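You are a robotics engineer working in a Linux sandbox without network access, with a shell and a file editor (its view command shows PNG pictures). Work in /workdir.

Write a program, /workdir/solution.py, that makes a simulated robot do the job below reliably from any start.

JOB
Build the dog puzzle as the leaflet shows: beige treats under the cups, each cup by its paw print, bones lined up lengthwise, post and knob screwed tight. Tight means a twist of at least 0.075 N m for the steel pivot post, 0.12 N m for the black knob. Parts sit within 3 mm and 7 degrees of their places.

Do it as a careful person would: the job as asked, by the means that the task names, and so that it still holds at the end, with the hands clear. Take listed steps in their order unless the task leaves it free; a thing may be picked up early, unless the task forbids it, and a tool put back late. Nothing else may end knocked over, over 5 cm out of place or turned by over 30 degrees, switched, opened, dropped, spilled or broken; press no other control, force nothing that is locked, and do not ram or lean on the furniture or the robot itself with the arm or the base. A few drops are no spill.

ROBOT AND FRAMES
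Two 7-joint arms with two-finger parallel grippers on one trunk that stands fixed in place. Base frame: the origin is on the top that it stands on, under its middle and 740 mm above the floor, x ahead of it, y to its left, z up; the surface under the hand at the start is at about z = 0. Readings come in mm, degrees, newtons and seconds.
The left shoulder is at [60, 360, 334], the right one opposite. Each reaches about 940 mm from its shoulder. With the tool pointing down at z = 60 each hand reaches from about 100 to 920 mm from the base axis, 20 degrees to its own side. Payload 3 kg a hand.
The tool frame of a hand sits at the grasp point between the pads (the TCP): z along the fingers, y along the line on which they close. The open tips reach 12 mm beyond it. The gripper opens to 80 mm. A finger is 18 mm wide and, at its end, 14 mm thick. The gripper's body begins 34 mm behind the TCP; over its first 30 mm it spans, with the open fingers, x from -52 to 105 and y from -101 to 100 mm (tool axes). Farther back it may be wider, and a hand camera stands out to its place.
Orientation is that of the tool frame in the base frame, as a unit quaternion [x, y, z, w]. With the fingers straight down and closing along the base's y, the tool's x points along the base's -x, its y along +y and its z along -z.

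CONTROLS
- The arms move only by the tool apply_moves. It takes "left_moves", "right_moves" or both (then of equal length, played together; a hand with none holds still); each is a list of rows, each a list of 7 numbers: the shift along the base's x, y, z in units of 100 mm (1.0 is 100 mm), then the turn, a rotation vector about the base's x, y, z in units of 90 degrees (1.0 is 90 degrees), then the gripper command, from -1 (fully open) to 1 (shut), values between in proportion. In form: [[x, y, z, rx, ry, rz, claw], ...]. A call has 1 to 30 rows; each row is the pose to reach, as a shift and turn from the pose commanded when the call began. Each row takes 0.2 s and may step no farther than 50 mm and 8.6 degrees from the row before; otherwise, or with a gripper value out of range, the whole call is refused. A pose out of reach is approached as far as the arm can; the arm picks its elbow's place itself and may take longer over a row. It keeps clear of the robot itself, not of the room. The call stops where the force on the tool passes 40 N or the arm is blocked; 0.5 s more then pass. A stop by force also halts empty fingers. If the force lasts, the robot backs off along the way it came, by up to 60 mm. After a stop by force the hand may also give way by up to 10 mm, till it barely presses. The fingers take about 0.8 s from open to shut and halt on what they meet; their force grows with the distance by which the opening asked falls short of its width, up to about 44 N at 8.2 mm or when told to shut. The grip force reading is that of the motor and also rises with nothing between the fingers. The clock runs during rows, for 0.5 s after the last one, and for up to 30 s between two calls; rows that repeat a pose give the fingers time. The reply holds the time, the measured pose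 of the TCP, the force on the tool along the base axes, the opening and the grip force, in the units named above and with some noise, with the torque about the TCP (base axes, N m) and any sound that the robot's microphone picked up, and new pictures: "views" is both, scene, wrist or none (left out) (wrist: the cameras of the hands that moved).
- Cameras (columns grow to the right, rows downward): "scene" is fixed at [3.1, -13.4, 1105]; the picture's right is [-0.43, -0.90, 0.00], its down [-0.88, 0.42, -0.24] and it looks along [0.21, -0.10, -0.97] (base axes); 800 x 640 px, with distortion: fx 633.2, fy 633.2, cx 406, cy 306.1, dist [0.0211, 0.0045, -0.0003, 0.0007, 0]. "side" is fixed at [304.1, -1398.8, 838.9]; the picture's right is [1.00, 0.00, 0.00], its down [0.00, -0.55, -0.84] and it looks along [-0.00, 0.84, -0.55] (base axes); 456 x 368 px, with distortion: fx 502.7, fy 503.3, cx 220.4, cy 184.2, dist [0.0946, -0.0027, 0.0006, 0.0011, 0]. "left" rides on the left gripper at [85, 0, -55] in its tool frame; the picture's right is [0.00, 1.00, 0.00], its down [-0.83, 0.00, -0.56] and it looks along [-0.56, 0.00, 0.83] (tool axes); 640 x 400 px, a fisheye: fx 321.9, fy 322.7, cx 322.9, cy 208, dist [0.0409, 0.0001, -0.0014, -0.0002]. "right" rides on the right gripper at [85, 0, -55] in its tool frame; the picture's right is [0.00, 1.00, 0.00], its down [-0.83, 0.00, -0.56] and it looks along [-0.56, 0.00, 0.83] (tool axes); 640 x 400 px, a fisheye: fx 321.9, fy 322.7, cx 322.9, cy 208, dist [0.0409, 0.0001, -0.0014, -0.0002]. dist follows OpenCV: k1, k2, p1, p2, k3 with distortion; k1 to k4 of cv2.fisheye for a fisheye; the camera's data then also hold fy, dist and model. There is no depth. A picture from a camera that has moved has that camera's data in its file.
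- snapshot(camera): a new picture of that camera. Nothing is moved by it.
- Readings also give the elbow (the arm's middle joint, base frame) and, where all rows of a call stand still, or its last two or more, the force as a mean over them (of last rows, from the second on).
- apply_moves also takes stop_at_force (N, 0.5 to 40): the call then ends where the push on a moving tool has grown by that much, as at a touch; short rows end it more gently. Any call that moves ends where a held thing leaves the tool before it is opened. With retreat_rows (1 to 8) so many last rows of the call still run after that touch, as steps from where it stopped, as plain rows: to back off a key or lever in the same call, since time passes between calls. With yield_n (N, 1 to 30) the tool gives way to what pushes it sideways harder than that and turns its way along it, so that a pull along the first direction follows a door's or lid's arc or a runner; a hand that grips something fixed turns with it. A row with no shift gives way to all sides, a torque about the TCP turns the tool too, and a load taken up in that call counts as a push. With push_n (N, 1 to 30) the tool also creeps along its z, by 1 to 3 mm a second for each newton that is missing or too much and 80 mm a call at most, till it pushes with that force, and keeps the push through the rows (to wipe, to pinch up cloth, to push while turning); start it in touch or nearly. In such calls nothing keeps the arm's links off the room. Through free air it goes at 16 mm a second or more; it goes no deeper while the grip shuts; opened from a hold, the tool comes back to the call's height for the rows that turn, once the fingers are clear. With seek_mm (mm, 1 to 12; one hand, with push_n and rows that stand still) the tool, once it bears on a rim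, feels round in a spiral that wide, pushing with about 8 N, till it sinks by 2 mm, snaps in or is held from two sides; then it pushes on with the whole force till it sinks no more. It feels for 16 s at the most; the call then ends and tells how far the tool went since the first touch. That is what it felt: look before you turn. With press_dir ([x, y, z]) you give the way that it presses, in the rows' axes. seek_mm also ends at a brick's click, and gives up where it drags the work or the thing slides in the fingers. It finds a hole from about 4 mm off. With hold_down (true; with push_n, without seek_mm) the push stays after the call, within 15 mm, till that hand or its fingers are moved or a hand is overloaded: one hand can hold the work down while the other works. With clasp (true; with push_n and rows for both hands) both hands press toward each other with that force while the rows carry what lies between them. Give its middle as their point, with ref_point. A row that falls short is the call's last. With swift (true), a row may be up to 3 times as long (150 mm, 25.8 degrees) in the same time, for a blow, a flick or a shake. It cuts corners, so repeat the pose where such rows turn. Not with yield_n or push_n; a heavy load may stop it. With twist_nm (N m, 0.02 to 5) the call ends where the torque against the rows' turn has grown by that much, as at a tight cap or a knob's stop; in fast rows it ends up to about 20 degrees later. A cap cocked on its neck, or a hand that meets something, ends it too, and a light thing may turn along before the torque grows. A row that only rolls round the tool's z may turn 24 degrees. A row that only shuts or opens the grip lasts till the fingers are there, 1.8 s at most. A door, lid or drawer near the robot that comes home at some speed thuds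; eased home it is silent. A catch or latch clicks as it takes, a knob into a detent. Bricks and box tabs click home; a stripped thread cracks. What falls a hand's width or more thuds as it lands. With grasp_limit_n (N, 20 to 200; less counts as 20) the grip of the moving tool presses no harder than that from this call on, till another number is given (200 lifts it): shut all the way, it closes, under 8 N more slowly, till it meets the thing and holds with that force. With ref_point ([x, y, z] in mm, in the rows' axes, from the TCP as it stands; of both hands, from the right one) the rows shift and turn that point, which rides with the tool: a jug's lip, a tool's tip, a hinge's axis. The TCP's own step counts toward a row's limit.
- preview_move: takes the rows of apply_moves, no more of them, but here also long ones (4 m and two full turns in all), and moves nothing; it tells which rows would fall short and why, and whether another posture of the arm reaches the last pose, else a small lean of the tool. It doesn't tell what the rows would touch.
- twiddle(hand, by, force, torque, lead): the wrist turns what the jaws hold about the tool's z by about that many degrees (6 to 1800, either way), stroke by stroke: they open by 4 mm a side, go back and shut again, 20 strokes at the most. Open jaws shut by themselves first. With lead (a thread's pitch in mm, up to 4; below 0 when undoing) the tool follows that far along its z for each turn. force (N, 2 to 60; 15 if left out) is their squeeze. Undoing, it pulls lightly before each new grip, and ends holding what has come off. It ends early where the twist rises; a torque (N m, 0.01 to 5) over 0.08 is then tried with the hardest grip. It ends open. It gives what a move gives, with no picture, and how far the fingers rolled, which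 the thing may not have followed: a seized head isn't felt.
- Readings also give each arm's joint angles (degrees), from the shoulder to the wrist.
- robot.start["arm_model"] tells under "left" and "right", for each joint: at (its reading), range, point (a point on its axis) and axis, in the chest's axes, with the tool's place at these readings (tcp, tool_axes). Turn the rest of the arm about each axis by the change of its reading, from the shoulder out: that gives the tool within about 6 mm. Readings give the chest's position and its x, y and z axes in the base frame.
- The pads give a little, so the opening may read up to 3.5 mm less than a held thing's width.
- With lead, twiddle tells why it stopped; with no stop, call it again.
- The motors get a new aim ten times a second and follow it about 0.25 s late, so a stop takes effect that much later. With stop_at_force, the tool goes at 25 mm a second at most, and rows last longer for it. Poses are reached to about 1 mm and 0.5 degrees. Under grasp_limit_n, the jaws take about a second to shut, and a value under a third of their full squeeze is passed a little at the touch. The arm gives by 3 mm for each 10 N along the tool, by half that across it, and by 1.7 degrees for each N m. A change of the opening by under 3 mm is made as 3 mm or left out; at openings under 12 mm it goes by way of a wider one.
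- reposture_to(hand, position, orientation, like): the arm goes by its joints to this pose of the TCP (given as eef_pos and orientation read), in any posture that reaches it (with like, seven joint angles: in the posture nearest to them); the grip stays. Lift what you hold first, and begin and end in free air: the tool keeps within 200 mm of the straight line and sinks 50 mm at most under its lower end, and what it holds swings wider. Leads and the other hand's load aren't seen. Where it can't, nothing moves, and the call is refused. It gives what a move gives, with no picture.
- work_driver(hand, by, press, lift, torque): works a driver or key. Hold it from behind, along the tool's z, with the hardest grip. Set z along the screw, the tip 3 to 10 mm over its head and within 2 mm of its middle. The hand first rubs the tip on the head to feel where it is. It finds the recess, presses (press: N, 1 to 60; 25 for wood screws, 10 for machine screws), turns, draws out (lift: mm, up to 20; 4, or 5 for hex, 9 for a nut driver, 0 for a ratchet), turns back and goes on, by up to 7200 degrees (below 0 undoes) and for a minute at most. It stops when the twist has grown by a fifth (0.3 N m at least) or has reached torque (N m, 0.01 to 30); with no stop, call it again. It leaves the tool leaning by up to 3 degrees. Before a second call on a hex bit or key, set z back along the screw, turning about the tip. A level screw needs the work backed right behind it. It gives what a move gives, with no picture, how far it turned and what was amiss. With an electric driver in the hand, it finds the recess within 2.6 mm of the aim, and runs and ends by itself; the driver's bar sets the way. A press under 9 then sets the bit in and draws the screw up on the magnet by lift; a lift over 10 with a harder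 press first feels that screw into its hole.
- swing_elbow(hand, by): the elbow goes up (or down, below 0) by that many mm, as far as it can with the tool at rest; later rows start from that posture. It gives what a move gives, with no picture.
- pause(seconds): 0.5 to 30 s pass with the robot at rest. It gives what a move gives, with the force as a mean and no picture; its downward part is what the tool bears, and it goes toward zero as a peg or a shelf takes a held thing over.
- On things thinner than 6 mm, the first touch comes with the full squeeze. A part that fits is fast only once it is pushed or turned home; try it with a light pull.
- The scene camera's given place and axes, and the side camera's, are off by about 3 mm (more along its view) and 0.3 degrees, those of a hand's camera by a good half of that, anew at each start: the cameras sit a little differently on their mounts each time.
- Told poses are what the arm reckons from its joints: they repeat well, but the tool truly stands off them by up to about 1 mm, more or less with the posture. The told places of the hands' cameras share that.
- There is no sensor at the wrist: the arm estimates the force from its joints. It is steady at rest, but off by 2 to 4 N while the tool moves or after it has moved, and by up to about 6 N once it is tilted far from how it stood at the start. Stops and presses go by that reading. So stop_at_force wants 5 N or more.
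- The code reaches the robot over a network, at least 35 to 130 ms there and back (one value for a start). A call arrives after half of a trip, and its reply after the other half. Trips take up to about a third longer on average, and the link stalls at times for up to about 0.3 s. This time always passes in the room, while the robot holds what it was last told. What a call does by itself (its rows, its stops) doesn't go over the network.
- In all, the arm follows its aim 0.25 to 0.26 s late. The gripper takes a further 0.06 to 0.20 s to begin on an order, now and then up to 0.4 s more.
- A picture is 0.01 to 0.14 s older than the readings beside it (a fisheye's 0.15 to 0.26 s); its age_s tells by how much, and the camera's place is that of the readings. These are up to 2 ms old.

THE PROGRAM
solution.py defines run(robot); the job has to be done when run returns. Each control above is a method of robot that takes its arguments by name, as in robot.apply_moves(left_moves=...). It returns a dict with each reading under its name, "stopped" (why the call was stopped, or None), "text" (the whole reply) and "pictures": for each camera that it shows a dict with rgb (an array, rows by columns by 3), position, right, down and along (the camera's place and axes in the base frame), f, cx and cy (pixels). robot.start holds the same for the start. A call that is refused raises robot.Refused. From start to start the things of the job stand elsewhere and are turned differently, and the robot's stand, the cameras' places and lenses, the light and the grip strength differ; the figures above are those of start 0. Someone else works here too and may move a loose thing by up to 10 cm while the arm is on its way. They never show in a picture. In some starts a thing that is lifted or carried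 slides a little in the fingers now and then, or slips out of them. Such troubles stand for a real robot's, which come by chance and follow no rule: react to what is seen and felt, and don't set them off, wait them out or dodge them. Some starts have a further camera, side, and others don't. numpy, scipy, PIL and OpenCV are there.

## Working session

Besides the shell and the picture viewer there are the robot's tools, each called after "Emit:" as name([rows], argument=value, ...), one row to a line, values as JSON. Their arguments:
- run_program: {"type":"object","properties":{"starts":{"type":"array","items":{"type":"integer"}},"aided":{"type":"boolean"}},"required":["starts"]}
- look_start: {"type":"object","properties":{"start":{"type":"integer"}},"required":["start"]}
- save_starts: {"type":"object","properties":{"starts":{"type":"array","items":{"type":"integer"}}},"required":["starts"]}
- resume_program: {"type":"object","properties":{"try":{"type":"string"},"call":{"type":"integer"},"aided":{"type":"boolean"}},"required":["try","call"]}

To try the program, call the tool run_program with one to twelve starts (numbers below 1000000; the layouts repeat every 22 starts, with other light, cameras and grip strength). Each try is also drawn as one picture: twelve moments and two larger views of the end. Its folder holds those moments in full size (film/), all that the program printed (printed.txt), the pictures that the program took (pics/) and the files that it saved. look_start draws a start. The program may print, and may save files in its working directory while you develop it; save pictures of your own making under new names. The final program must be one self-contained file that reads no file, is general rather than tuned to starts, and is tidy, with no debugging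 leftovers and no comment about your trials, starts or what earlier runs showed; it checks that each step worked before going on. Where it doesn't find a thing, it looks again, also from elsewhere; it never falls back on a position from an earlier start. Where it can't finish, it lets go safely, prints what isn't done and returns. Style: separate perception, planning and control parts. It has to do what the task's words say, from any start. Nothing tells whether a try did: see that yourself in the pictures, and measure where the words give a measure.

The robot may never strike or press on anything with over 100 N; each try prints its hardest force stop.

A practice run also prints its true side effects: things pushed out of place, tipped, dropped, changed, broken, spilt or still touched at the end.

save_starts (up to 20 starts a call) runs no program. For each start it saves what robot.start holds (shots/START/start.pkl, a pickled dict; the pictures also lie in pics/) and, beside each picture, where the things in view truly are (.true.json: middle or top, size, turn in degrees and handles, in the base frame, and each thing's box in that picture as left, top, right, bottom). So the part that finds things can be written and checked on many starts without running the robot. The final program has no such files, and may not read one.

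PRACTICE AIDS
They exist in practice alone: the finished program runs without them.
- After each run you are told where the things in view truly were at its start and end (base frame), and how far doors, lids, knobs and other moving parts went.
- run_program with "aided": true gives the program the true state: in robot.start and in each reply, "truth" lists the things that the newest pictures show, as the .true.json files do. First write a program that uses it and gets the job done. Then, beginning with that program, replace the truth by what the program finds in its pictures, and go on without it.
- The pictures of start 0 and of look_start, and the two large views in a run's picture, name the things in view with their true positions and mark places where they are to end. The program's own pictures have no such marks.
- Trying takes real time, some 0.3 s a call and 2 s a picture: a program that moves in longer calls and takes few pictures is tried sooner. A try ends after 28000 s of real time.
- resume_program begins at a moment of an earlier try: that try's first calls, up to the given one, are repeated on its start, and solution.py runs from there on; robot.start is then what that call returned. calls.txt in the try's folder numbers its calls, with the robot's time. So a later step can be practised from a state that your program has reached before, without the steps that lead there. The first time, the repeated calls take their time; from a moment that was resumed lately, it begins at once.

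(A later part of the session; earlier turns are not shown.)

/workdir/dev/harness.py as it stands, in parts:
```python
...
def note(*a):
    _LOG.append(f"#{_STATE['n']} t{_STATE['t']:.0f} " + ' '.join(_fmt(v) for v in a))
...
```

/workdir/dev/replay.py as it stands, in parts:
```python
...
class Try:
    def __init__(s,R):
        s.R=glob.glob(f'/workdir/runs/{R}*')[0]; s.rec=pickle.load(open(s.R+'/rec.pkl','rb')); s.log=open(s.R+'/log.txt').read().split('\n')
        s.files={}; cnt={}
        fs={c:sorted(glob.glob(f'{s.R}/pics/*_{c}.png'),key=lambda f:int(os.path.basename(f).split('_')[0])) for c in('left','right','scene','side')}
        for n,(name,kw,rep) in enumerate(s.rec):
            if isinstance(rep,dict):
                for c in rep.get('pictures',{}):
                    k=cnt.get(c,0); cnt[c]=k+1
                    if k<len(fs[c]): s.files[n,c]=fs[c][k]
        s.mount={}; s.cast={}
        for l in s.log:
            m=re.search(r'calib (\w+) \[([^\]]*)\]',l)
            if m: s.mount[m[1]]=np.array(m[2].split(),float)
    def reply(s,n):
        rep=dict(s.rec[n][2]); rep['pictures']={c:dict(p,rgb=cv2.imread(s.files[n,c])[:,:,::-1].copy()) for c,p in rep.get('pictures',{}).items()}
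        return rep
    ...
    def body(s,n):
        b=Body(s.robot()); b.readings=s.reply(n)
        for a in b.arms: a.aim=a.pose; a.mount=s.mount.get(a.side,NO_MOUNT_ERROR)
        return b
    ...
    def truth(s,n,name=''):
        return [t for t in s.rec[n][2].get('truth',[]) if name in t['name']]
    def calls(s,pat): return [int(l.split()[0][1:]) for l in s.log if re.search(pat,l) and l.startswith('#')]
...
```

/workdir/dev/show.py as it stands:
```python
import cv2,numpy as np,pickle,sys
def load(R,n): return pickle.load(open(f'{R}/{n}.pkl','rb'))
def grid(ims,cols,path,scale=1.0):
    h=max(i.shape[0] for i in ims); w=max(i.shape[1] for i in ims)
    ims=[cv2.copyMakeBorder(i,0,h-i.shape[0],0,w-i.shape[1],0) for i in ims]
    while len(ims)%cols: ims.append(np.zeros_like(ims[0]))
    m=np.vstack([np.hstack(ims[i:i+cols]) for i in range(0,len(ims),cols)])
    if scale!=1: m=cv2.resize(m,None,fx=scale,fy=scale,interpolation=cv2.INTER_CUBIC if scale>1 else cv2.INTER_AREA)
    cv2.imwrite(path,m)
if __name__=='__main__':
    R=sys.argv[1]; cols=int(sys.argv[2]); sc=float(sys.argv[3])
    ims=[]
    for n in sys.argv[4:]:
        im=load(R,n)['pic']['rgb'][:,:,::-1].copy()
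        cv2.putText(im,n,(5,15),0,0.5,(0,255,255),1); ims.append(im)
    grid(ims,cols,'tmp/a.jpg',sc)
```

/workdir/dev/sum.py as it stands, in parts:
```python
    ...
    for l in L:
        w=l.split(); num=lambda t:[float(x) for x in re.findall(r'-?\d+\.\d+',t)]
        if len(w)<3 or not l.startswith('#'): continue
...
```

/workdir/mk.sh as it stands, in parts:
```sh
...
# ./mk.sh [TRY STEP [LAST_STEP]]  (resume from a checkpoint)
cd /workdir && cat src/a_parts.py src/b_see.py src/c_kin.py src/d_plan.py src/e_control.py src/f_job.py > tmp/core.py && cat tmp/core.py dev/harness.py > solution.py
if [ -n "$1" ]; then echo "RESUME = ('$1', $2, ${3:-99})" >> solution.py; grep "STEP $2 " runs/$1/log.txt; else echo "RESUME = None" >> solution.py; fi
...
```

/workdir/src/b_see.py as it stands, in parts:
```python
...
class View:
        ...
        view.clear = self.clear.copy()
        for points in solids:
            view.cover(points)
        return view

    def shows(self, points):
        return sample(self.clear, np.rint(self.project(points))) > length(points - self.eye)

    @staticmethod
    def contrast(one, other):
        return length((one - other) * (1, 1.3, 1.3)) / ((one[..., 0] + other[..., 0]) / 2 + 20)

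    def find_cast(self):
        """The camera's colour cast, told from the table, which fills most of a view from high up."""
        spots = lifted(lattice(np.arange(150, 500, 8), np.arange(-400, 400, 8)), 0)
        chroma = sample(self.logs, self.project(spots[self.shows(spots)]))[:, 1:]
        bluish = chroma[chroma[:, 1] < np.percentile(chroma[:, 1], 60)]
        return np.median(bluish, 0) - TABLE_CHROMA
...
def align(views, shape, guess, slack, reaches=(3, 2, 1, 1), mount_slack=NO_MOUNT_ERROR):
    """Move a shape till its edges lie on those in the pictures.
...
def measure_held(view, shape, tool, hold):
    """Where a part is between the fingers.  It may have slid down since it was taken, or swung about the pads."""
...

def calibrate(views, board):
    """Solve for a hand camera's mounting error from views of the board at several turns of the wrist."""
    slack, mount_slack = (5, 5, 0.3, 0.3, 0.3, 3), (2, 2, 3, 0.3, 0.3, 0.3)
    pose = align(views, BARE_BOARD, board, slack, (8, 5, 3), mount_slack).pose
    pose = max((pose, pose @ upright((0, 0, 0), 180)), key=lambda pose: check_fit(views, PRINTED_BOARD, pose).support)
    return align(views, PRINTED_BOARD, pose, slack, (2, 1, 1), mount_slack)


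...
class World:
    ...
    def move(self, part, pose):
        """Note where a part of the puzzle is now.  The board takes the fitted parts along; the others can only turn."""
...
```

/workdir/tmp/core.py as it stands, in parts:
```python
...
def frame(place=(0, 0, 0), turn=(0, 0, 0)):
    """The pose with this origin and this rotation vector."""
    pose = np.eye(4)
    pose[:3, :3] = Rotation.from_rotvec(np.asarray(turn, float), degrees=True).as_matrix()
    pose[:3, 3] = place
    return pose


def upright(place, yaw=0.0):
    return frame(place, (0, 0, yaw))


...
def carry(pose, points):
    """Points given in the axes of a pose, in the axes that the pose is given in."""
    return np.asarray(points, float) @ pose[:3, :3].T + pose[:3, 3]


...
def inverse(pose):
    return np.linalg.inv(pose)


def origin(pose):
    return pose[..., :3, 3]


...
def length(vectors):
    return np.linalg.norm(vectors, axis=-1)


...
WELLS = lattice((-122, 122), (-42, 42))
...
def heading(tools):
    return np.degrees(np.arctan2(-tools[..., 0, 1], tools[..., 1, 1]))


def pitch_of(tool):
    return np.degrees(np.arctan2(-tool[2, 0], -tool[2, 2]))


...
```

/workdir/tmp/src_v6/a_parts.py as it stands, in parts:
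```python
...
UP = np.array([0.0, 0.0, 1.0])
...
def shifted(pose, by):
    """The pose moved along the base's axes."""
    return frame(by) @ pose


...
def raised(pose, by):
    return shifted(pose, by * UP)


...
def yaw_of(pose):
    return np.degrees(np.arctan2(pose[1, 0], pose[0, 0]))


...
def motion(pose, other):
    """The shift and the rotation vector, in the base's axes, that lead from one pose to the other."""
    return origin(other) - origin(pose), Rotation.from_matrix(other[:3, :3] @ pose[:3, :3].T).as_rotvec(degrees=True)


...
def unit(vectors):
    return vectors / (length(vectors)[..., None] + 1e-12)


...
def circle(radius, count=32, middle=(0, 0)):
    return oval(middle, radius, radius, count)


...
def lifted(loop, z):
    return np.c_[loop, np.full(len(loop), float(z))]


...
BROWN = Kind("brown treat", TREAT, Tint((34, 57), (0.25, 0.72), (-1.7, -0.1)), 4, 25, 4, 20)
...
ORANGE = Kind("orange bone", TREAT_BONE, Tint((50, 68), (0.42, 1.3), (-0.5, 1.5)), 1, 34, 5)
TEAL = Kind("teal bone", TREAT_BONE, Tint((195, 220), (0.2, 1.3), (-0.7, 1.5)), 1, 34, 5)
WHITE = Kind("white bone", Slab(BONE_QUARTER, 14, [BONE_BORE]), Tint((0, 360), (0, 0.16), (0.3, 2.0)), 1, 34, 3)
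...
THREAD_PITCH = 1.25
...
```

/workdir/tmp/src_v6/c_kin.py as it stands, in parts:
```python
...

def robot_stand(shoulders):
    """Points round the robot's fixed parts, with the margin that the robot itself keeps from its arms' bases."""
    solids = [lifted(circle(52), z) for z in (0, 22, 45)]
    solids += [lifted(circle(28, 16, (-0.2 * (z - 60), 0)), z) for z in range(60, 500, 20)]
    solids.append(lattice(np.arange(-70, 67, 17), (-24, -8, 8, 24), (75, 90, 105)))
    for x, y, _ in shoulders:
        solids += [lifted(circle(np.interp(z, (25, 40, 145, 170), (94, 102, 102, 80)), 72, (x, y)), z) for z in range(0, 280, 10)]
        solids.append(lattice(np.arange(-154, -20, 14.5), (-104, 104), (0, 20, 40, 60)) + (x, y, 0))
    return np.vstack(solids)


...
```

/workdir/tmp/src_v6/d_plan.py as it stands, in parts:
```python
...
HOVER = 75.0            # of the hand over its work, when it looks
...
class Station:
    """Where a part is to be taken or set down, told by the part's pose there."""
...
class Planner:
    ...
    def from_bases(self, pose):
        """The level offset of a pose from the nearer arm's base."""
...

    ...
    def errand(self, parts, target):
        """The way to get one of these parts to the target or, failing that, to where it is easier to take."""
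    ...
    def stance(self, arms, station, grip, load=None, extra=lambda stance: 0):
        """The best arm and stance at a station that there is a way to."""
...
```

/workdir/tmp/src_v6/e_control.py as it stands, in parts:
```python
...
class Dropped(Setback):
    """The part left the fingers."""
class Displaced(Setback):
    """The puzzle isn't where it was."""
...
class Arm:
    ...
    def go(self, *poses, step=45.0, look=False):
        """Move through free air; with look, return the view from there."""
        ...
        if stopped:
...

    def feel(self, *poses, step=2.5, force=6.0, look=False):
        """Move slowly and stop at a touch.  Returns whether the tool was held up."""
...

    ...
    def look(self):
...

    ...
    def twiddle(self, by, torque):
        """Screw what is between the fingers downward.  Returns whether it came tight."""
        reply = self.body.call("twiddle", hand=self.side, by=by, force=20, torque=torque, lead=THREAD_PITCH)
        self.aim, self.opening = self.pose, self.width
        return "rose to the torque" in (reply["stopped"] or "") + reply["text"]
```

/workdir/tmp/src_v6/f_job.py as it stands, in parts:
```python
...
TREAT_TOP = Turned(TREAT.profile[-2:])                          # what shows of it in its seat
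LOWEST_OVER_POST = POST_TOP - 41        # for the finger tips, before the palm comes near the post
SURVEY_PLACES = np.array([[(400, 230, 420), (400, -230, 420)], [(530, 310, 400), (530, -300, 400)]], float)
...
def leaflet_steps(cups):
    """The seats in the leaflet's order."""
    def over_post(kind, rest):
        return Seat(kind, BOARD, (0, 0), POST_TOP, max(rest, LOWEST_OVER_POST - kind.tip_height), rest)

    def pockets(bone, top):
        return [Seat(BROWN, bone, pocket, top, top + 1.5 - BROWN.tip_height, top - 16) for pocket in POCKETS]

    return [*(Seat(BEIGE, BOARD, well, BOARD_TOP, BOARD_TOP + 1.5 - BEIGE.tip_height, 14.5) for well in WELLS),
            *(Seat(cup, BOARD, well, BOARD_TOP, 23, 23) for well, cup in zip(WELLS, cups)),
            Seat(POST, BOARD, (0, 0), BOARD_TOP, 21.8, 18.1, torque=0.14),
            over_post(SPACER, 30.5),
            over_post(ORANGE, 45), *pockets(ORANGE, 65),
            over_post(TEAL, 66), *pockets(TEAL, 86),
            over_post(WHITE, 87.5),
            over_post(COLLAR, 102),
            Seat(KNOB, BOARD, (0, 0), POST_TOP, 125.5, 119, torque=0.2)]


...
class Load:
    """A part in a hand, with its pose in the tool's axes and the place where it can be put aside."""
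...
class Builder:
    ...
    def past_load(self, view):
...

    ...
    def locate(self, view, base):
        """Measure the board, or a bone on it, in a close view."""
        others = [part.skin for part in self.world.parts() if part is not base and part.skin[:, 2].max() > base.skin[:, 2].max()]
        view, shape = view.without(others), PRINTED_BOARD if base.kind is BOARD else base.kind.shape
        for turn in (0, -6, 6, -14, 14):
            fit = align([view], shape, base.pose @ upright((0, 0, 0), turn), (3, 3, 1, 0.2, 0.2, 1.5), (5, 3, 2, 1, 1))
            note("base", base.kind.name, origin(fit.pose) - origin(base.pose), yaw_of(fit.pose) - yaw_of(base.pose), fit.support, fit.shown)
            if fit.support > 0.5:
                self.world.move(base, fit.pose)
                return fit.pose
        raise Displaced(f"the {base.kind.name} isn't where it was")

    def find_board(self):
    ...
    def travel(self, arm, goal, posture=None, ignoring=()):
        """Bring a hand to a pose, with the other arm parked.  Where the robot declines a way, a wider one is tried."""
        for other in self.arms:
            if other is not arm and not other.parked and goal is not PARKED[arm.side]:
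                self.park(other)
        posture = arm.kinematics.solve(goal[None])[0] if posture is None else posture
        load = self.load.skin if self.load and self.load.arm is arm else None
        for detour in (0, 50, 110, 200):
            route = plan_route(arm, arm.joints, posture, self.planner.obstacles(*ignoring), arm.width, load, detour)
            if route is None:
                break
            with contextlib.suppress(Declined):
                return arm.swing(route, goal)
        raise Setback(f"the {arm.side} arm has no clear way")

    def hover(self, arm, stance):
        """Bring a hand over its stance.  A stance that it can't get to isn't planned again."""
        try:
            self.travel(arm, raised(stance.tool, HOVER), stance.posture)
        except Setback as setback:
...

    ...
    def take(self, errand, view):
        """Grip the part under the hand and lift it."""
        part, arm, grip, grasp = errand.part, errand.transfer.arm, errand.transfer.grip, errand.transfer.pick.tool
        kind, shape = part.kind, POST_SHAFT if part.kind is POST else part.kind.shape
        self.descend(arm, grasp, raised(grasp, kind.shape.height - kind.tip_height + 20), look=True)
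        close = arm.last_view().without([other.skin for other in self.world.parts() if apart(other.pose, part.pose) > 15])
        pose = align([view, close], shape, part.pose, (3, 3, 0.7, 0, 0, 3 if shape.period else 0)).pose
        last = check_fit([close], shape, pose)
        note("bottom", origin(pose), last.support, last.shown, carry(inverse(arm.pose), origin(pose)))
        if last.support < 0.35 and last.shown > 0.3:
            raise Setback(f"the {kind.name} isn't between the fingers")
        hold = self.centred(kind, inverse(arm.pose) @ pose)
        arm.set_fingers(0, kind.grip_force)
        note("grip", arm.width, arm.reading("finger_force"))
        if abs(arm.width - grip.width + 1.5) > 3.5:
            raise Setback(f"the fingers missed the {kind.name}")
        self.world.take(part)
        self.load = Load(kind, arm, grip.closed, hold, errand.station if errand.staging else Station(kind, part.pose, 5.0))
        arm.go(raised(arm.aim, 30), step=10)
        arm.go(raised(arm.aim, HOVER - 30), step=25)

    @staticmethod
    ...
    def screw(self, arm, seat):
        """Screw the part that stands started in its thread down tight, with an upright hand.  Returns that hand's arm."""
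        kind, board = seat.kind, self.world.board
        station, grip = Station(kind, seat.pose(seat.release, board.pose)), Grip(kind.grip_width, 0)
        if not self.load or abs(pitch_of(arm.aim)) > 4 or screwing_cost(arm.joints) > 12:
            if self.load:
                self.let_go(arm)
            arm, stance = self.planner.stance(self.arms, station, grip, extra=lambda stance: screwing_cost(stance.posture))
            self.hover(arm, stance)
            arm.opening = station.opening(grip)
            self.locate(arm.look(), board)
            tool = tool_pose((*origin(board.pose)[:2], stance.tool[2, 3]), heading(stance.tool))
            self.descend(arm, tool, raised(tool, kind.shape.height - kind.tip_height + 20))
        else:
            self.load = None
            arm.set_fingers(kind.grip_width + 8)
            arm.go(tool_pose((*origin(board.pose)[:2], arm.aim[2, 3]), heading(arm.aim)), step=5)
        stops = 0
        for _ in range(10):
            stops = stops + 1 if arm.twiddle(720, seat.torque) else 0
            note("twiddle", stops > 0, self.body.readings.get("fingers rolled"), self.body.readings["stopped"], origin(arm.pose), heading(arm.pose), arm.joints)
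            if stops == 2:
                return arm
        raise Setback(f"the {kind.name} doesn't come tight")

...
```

```bash
cd /workdir && python3 - <<'EOF'
import sys; sys.path.insert(0,'dev')
from replay import *
for R,a,b in (('030_start130',284,292),('030_start125',0,0)):
  T=Try(R)
  if not a: a,b=T.calls('STEP 14')[0],T.calls('STEP 16')[0]; print('\n'.join(l[:170] for l in T.log if l.startswith('#') and a<=int(l.split()[0][1:])<=b and re.search('plan|held|base|lower|rest|grip',l)))
  last=None
  for n in range(a,b+1):
    name,kw,r=T.rec[n]
    if not isinstance(r,dict) or 'time_s' not in r: continue
    side=min(('left','right'),key=lambda s:r[s+'_eef_pos'][2]); P=frame(r[side+'_eef_pos'],Rotation.from_quat(r[side+'_orientation']).as_rotvec(degrees=True))
    if P[2,3]>190 or length(P[:2,3]-T.truth(n,'teal')[0]['centre'][:2])>80 if T.truth(n,'teal') else True: continue
    print(n,name[:6],r[side+'_eef_pos'],round(heading(P)),round(pitch_of(P)),r[side+'_gripper_width'],r[side+'_wrist_force'],[(t['centre'],t['yaw'],t['tilt']) for t in T.truth(n,'teal')],[t['centre'] for t in T.truth(n,'brown') if t['centre'][2]>70])
EOF
```

```text
284 repost [323.1, 28.6, 174.5] -92 0 20.6 [0.8, -0.2, -1.9] [([322.0, -21.0, 77.0], -92.0, 0)] [[323.0, 29.0, 166.0]]
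285 apply_ [323.2, 28.7, 174.4] -92 0 20.6 [0.8, -0.5, -2.3] [([322.0, -21.0, 77.0], -92.0, 0)] [[323.0, 29.0, 166.0]]
287 apply_ [322.4, 29.2, 109.0] -92 0 20.6 [-0.8, 1.3, -0.4] [([322.0, -21.0, 77.0], -92.0, 0)] [[322.0, 30.0, 100.0]]
288 apply_ [322.6, 28.9, 99.5] -92 0 20.6 [1.0, 0.3, -0.5] [([322.0, -21.0, 77.0], -92.0, 0)] [[323.0, 29.0, 91.0]]
289 apply_ [322.6, 28.9, 99.5] -92 0 31.5 [1.0, 0.2, -0.8] [([322.0, -21.0, 77.0], -92.0, 0)] [[322.0, 31.0, 78.0]]
290 apply_ [321.5, 29.3, 129.2] -92 0 31.5 [0.5, 0.3, -1.7] [([322.0, -21.0, 77.0], -92.0, 0)] [[322.0, 31.0, 78.0]]
291 apply_ [322.1, 29.4, 174.5] -92 0 31.5 [0.1, 0.3, -2.4] [([322.0, -21.0, 77.0], -92.0, 0)] [[322.0, 31.0, 78.0]]
#275 t653 base board [0.2 0.3 0.0] -0.05 0.99 0.45
#275 t653 rest teal bone [0.3 -0.2 -1.4] 0.45 0.79 1.00
#275 t653 plan brown treat [436.9 165.2 0.0] left 0.83 -90.00 Grip(width=25, pitch=0, offset=0.0, side=0.0, skew=0.0) [27.4 9.1 -0.0 151.6 0.1 19.3 -62.7] -120.00 direct
#280 t664 grip 22.50 15.40
#284 t672 held [1.4 -0.0 -0.9] [0.0 1.0 -0.0] 0.93 0.73 22.50
#284 t672 base teal bone [-0.5 -0.2 -1.0] -0.19 0.83 0.67
#287 t677 lower False -0.55 [-0.2 -0.2 -0.5] [0.4 -1.1 0.3]
#290 t681 base teal bone [-0.0 -0.1 -0.8] 0.10 0.70 0.69
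#290 t681 rest brown treat [0.9 0.8 3.7] 0.00 0.71 1.00
#290 t681 plan brown treat [253.6 211.5 0.0] right 8.62 135.00 Grip(width=25, pitch=-8, offset=0.0, side=0.0, skew=0.0) [71.5 31.0 1.0 112.1 -11.5 41.2 -53.6] 59.91 direc
#298 t701 grip 22.50 17.10
#302 t708 held [0.4 0.1 -1.0] [-0.1 0.4 0.0] 0.80 0.72 22.50
#302 t708 base teal bone [-0.4 0.8 -0.7] 0.44 0.69 0.63
#305 t713 lower False -0.68 [0.2 0.3 -0.7] [1.8 2.4 1.4]
#308 t717 base teal bone [-0.2 0.9 -0.1] -4.02 0.73 0.63
#308 t717 rest brown treat [-0.1 -0.8 1.8] 0.00 0.30 1.00
#308 t717 plan white bone [432.7 -399.6 0.0] right 4.35 -80.15 Grip(width=34, pitch=-8, offset=0.0, side=0.0, skew=0.0) [9.4 4.1 -14.5 158.1 24.4 21.7 52.1] 89.55 direct
275 apply_ [322.5, -125.8, 173.6] -90 8 44.9 [0.7, 0.1, 0.3] [([322.0, -125.0, 77.0], -90.0, 0)] []
283 repost [322.8, -74.2, 173.9] -120 0 22.5 [0.9, 0.3, 0.1] [([322.0, -125.0, 77.0], -90.0, 0)] [[323.0, -73.0, 166.0]]
284 apply_ [322.3, -75.3, 173.9] -120 0 22.5 [0.8, 0.8, 0.1] [([322.0, -125.0, 77.0], -90.0, 0)] [[323.0, -74.0, 166.0]]
286 apply_ [322.6, -74.5, 109.8] -120 1 22.5 [0.7, 0.1, 0.6] [([322.0, -125.0, 77.0], -90.0, 0)] [[323.0, -74.0, 101.0]]
287 apply_ [322.5, -74.5, 99.1] -120 1 22.5 [0.4, -1.1, 0.3] [([322.0, -125.0, 77.0], -90.0, 0)] [[323.0, -74.0, 91.0]]
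288 apply_ [322.5, -74.5, 99.1] -120 1 33.4 [0.4, -1.1, 0.4] [([322.0, -125.0, 77.0], -90.0, 0)] [[322.0, -75.0, 77.0]]
289 apply_ [322.4, -74.2, 129.2] -120 1 33.4 [1.2, 0.2, 0.2] [([322.0, -125.0, 77.0], -90.0, 0)] [[322.0, -75.0, 77.0]]
290 apply_ [322.8, -74.2, 174.1] -120 1 33.4 [0.9, 0.6, -0.3] [([322.0, -125.0, 77.0], -90.0, 0)] [[322.0, -75.0, 77.0]]
301 repost [322.3, -177.0, 176.0] 60 -8 22.5 [0.3, 2.1, -2.1] [([322.0, -125.0, 77.0], -90.0, 0)] [[323.0, -177.0, 167.0], [322.0, -75.0, 77.0]]
302 apply_ [322.3, -177.3, 175.5] 60 -8 22.5 [-0.1, 2.6, -1.5] [([322.0, -125.0, 77.0], -90.0, 0)] [[323.0, -177.0, 166.0], [322.0, -75.0, 77.0]]
304 apply_ [322.4, -176.1, 110.4] 60 -7 22.5 [-1.3, 2.0, -1.1] [([322.0, -125.0, 77.0], -90.0, 0)] [[323.0, -176.0, 101.0], [322.0, -75.0, 77.0]]
305 apply_ [322.5, -176.2, 99.9] 60 -7 22.5 [1.8, 2.4, 1.4] [([323.0, -125.0, 76.0], -90.0, 0)] [[323.0, -176.0, 91.0], [322.0, -75.0, 77.0]]
306 apply_ [322.4, -176.2, 100.1] 60 -7 33.4 [2.2, 2.3, 1.8] [([323.0, -125.0, 77.0], -94.0, 0)] [[322.0, -176.0, 77.0], [326.0, -75.0, 78.0]]
307 apply_ [321.9, -176.6, 130.1] 60 -7 33.4 [1.4, 2.3, -1.7] [([323.0, -125.0, 77.0], -94.0, 0)] [[322.0, -176.0, 77.0], [326.0, -75.0, 78.0]]
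308 apply_ [322.0, -176.6, 175.2] 60 -7 33.4 [0.5, 0.7, -1.6] [([323.0, -125.0, 77.0], -94.0, 0)] [[322.0, -176.0, 77.0], [326.0, -75.0, 78.0]]
```

```bash
cd /workdir && cat > dev/drift.py <<'EOF'
import sys; sys.path.insert(0,'dev')
from replay import *
rows=[]
for R in sys.argv[1:]:
  for d in sorted(glob.glob(f'runs/{R}*')):
    T=Try(os.path.basename(d))
    for l in T.log:
        m=re.match(r'#(\d+) t\d+ rest (beige|brown)',l)
        if not m: continue
        n=int(m[1]); side=[c for c in T.rec[n][2]['pictures']][0]; r=T.rec[n-3][2]
        if not isinstance(r,dict) or side+'_eef_pos' not in r: continue
        P=frame(r[side+'_eef_pos'],Rotation.from_quat(r[side+'_orientation']).as_rotvec(degrees=True)); p=origin(P); h=heading(P)
        g=lambda k:min(T.truth(k,m[2]),key=lambda t:length(np.array(t['centre'])-p+(0,0,15)))
        a,b=g(n-3),g(n); R_=upright((0,0,0),-h)[:2,:2]
        rest=np.array(re.findall(r'-?\d+\.\d+',l)[:2],float)
        rows.append((m[2]=='brown',pitch_of(P),*(R_@(np.array(a['centre'])-p)[:2]),*(R_@np.subtract(b['centre'],a['centre'])[:2]),a['centre'][2]-b['centre'][2],a['tilt'],r[side+'_gripper_width'],*(R_@rest)))
A=np.array(rows)
for k in (0,1):
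    B=A[A[:,0]==k]; print('brown' if k else 'beige',len(B),'cols pitch hx hy dx dy drop tilt w restx resty'); print(B[:,1:].mean(0)); print(B[:,1:].std(0))
    print(B[np.argsort(-length(B[:,4:6]))][:7,1:]); print('rest radii',np.sort(length(B[:,-2:]))[::-1][:12])
EOF
python3 dev/drift.py 029 030
```

```text
beige 60 cols pitch hx hy dx dy drop tilt w restx resty
[-2.99  0.48  0.04  0.05  0.04 12.88  0.45 22.15 -1.    0.02]
[15.44  1.72  0.3   0.56  0.38  0.86  0.5   0.48  0.88  0.47]
[[  7.64   0.39  -0.22  -1.95   1.09  13.     0.    22.3   -3.58   0.46]
 [-15.55   0.16  -0.12   1.98   1.04  13.     0.    21.8    1.04   0.24]
 [ 25.37   6.2   -0.45   2.12   0.72  13.     1.    22.2    0.07   1.2 ]
 [  0.33   0.05  -0.5   -1.1    0.89  12.     0.    22.4   -2.73   0.12]
 [  0.4    0.27   0.12  -1.32   0.5   14.     1.    22.4   -1.6    0.38]
 [  8.37   0.27  -0.13  -0.42  -0.91  13.     0.    22.4   -1.31  -0.94]
 [-24.23   0.36  -0.49   0.7    0.71  13.     0.    22.4   -0.14  -0.14]]
rest radii [3.61 2.73 2.72 2.44 2.18 2.14 2.06 2.02 2.   1.92 1.86 1.81]
brown 60 cols pitch hx hy dx dy drop tilt w restx resty
[-3.79 -0.14 -0.02  0.15  0.09 13.23  0.37 22.17 -1.39 -0.01]
[11.99  0.62  0.27  0.63  0.52  1.12  0.48  0.46  1.    0.58]
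[[ -0.16  -0.11   0.4   -1.96  -1.07  13.     0.    20.6   -2.03  -1.97]
 [  0.37   0.44  -0.78   1.25   1.85  14.     0.    22.6   -1.31   1.1 ]
 [-45.18  -0.09  -0.18   2.23  -0.07  13.     0.    22.4    0.56   0.61]
 [  0.25   0.38   0.38   2.23  -0.12  14.     0.    22.3    0.14   0.17]
 [ -0.1    0.17  -0.27   0.13  -1.41  13.     0.    22.1   -1.33  -1.75]
 [  0.09  -0.1    0.02   1.16   0.81  13.     0.    22.4   -0.56  -0.31]
 [  0.76   0.1   -0.27  -0.49   1.33  14.     0.    22.4   -1.51   1.03]]
rest radii [3.36 3.33 3.19 3.14 2.96 2.83 2.73 2.68 2.63 2.58 2.46 2.35]
```

```bash
cd /workdir && cat > dev/jolt2.py <<'EOF'
import sys; sys.path.insert(0,'dev')
from replay import *
for R in sys.argv[1:]:
  for d in sorted(glob.glob(f'runs/{R}*')):
    T=Try(os.path.basename(d)); st={int(l.split()[3]):int(l.split()[0][1:]) for l in T.log if ' STEP ' in l}
    if 18 not in st: continue
    def loc(n):
        while not(isinstance(T.rec[n][2],dict) and len(T.truth(n,'beige'))==4 and T.truth(n,'board')): n-=1
        o=T.truth(n,'board')[0]; P=inverse(upright(o['centre'],o['yaw']))
        A=[carry(P,t['centre'])[:2] for t in T.truth(n,'beige')]
        return np.array([min(A,key=lambda p:length(p-w))-w for w in WELLS])
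    L=[loc(n) for n in (st[5]-1,st[8],st[9],st[10],st[11],st[14],st[18],len(T.rec)-1)]
    print(os.path.basename(d).ljust(13),' '.join(f'{x:.1f}' for x in length(L[0])),'|',' '.join(f'{nm} {length(b-a).max():.1f}' for nm,a,b in zip(('cups','post','spacer','orange','teal','white','knob'),L,L[1:])),'|',' '.join(f'{x:.1f}' for x in length(L[-1])))
EOF
python3 dev/jolt2.py 029 030
```

```text
029_start12   1.0 1.4 1.0 1.0 | cups 0.0 post 1.4 spacer 0.0 orange 0.0 teal 0.0 white 0.0 knob 1.0 | 1.4 0.0 1.0 1.0
029_start19   1.5 1.2 1.9 0.8 | cups 0.0 post 1.0 spacer 0.0 orange 0.0 teal 0.0 white 0.0 knob 0.0 | 0.8 1.2 1.2 0.3
029_start4    1.3 2.3 2.0 1.3 | cups 0.0 post 1.4 spacer 0.0 orange 0.0 teal 0.0 white 0.0 knob 1.4 | 1.3 2.3 1.6 0.5
029_start9    1.9 1.2 1.0 1.1 | cups 0.0 post 1.0 spacer 0.0 orange 0.0 teal 0.0 white 0.0 knob 0.0 | 2.6 1.0 0.3 2.0
030_start111  1.5 0.5 1.0 1.7 | cups 0.0 post 1.4 spacer 0.0 orange 0.0 teal 0.0 white 0.0 knob 0.0 | 0.3 0.5 0.5 0.7
030_start116  1.8 0.9 0.6 1.3 | cups 0.0 post 1.0 spacer 0.0 orange 0.0 teal 0.0 white 0.0 knob 0.0 | 1.8 0.9 1.0 0.6
030_start117  1.1 0.3 1.2 1.1 | cups 0.0 post 0.0 spacer 0.0 orange 0.0 teal 1.0 white 0.0 knob 0.0 | 0.4 0.3 1.4 1.1
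030_start121  0.7 0.8 0.8 1.2 | cups 0.0 post 1.4 spacer 0.0 orange 0.0 teal 0.0 white 0.0 knob 1.0 | 1.3 1.1 2.0 1.3
030_start123  1.6 1.7 0.5 0.6 | cups 0.0 post 1.4 spacer 0.0 orange 0.0 teal 0.0 white 0.0 knob 1.0 | 0.6 0.8 0.8 1.1
030_start124  1.7 1.1 2.0 1.5 | cups 0.0 post 1.0 spacer 0.0 orange 3.2 teal 0.0 white 0.0 knob 1.4 | 0.7 0.4 1.1 3.6
030_start125  1.3 1.3 1.4 0.6 | cups 0.0 post 1.9 spacer 0.0 orange 0.0 teal 0.0 white 0.0 knob 1.0 | 2.2 2.0 1.0 1.0
030_start126  0.5 3.6 1.0 1.2 | cups 0.0 post 1.4 spacer 0.0 orange 0.0 teal 0.0 white 0.0 knob 1.0 | 0.5 2.7 0.6 0.5
030_start127  1.6 2.1 1.1 0.7 | cups 0.0 post 1.4 spacer 0.0 orange 0.0 teal 0.0 white 0.0 knob 1.0 | 1.0 1.2 0.5 0.7
030_start128  0.6 1.0 0.3 0.6 | cups 0.0 post 0.0 spacer 0.0 orange 0.0 teal 0.0 white 0.0 knob 1.0 | 0.6 1.2 1.1 0.6
030_start130  0.8 0.9 0.9 0.9 | cups 0.0 post 1.0 spacer 0.0 orange 0.0 teal 0.0 white 0.0 knob 3.2 | 0.4 0.5 1.9 1.4
```

```bash
cd /workdir && python3 - <<'EOF'
def sub(p,old,new):
    s=open(p).read(); assert s.count(old)==1,(p,old,s.count(old)); open(p,'w').write(s.replace(old,new))
J='src/f_job.py'
# slide out from under an arm's base, and see how a bone hangs
sub('src/d_plan.py','''    @staticmethod
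    def among(tried''','''    def way_out(self, part):
        """The level shift that frees a part from under the overhang of an arm's base, so that it can be lifted."""
        offsets = [self.from_bases(frame(point)) for point in carry(part.pose, lifted(part.kind.shape.outline, 0))]
        nearest = min(offsets, key=length)
        return unit(nearest) * max(0, OVERHANG - length(nearest))

    @staticmethod
    def among(tried''')
sub('src/c_kin.py','''def robot_stand(shoulders):''','''OVERHANG = 102.0        # the radius of an arm's base above its foot


def robot_stand(shoulders):''')
sub('src/c_kin.py','(94, 102, 102, 80)','(94, OVERHANG, OVERHANG, 80)')
sub(J,'''        self.load = Load(kind, arm, grip.closed, hold, errand.station if errand.staging else Station(kind, part.pose, 5.0))
        arm.go(raised(arm.aim, 30), step=10)
        arm.go(raised(arm.aim, HOVER - 30), step=25)
''','''        out = self.planner.way_out(part)
        aside = errand.station if errand.staging else Station(kind, shifted(part.pose, out), 5.0)
        self.load = Load(kind, arm, grip.closed, hold, aside)
        if out.any():
            arm.feel(raised(arm.aim, 2), shifted(arm.aim, out + 2 * UP), step=4, force=12)
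        arm.go(raised(arm.aim, 30), step=10)
        view = arm.go(raised(arm.aim, HOVER - 30), step=25, look=bool(shape.period))
        if view:
            self.check_load(view)

    def check_load(self, view):
        """See whether the load is still between the fingers, and how it is held now."""
        load = self.load
        arm, kind = load.arm, load.kind
        if arm.width < load.grip.width - 6:
            raise Dropped(f"the {kind.name} is no longer between the fingers")
        fit = measure_held(view, kind.shape, arm.pose, load.hold)
        change = inverse(arm.pose @ load.hold) @ fit.pose
        note("held", origin(change), motion(np.eye(4), change)[1], fit.support, fit.shown, arm.width)
        if fit.support > 0.4:
            load.hold = inverse(arm.pose) @ fit.pose
''')
sub(J,'''        load = self.load
        arm, kind = load.arm, load.kind
        self.hover(arm, stance or self.planner.stance([arm], station, load.grip, load.skin)[1])
        view = arm.look()
        if arm.width < load.grip.width - 6:
            raise Dropped(f"the {kind.name} is no longer between the fingers")
        fit = measure_held(view, kind.shape, arm.pose, load.hold)
        change = inverse(arm.pose @ load.hold) @ fit.pose
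        note("held", origin(change), motion(np.eye(4), change)[1], fit.support, fit.shown, arm.width)
        if fit.support > 0.4:
            load.hold = inverse(arm.pose) @ fit.pose
        return self.past_load(view)
''','''        arm, grip = self.load.arm, self.load.grip
        self.hover(arm, stance or self.planner.stance([arm], station, grip, self.load.skin)[1])
        view = arm.look()
        self.check_load(view)
        return self.past_load(view)
''')
# screwing
sub('src/e_control.py','''Returns whether it came tight."""''','''Returns whether it came tight, and how far the fingers turned."""''')
sub('src/e_control.py','''+ reply["text"]
''','''+ reply["text"], reply["fingers rolled"]
''')
sub(J,'''        stops = 0
        for _ in range(10):
            stops = stops + 1 if arm.twiddle(720, seat.torque) else 0
            note("twiddle", stops > 0, self.body.readings.get("fingers rolled"), self.body.readings["stopped"], origin(arm.pose), heading(arm.pose), arm.joints)
            if stops == 2:
                return arm
''','''        to_go = 360 * (seat.release - seat.rest) / THREAD_PITCH
        for _ in range(10):
            tight, turned = arm.twiddle(720, seat.torque)
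            note("twiddle", tight, turned, self.body.readings["stopped"], origin(arm.pose), heading(arm.pose), arm.joints)
            to_go -= turned
            if tight and (to_go < 90 or turned < 30):       # an early stop counts only if it stays put
                return arm
''')
sub(J,'125.5, 119, torque','125.5, 118.2, torque')
# locate
sub(J,'''        for turn in (0, -6, 6, -14, 14):
            fit = align([view], shape, base.pose @ upright((0, 0, 0), turn), (3, 3, 1, 0.2, 0.2, 1.5), (5, 3, 2, 1, 1))
            note("base", base.kind.name, origin(fit.pose) - origin(base.pose), yaw_of(fit.pose) - yaw_of(base.pose), fit.support, fit.shown)
            if fit.support > 0.5:
                self.world.move(base, fit.pose)
                return fit.pose
        raise Displaced(f"the {base.kind.name} isn't where it was")
''','''        fit = measure_base(view, shape, base.pose)
        note("base", base.kind.name, origin(fit.pose) - origin(base.pose), yaw_of(fit.pose) - yaw_of(base.pose), fit.support, fit.shown)
        if fit.support < 0.5:
            raise Displaced(f"the {base.kind.name} isn't where it was")
        self.world.move(base, fit.pose)
        return fit.pose
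''')
sub('src/b_see.py','''def calibrate(views, board):''','''def measure_base(view, shape, pose):
    """Where the board, or a bone on it, is now.  It may have been pushed or turned a little."""
    slack = (3, 3, 1, 0.2, 0.2, 1.5)
    fit = align([view], shape, pose, slack, (5, 3, 2, 1, 1))
    guesses = [upright((0, 0, 0), turn) for turn in (-14, -6, 6, 14)] + [frame(shift) for shift in lifted(circle(8, 6), 0)]
    others = [align([view], shape, pose @ guess, slack, (5, 3, 2, 1, 1)) for guess in guesses if fit.support < 0.65]
    return max([fit, *others], key=lambda other: other.support + 0.08 * (other is fit))


def calibrate(views, board):''')
# gentler drops, and more room for the finger tips over the bones
sub(J,'POST_TOP - 41 ','POST_TOP - 44 ')
sub(J,'top + 1.5 - BROWN.tip_height','top + 2.3 - BROWN.tip_height')
sub('src/a_parts.py','(-0.7, 1.5)), 1, 34, 5)','(-0.7, 1.5)), 1, 34, 8)')
EOF
./mk.sh; grep -n "TEAL = " src/a_parts.py
```

```text
1998 tmp/core.py
267:TEAL = Kind("teal bone", TREAT_BONE, Tint((195, 220), (0.2, 1.3), (-0.7, 1.5)), 1, 34, 8)
```

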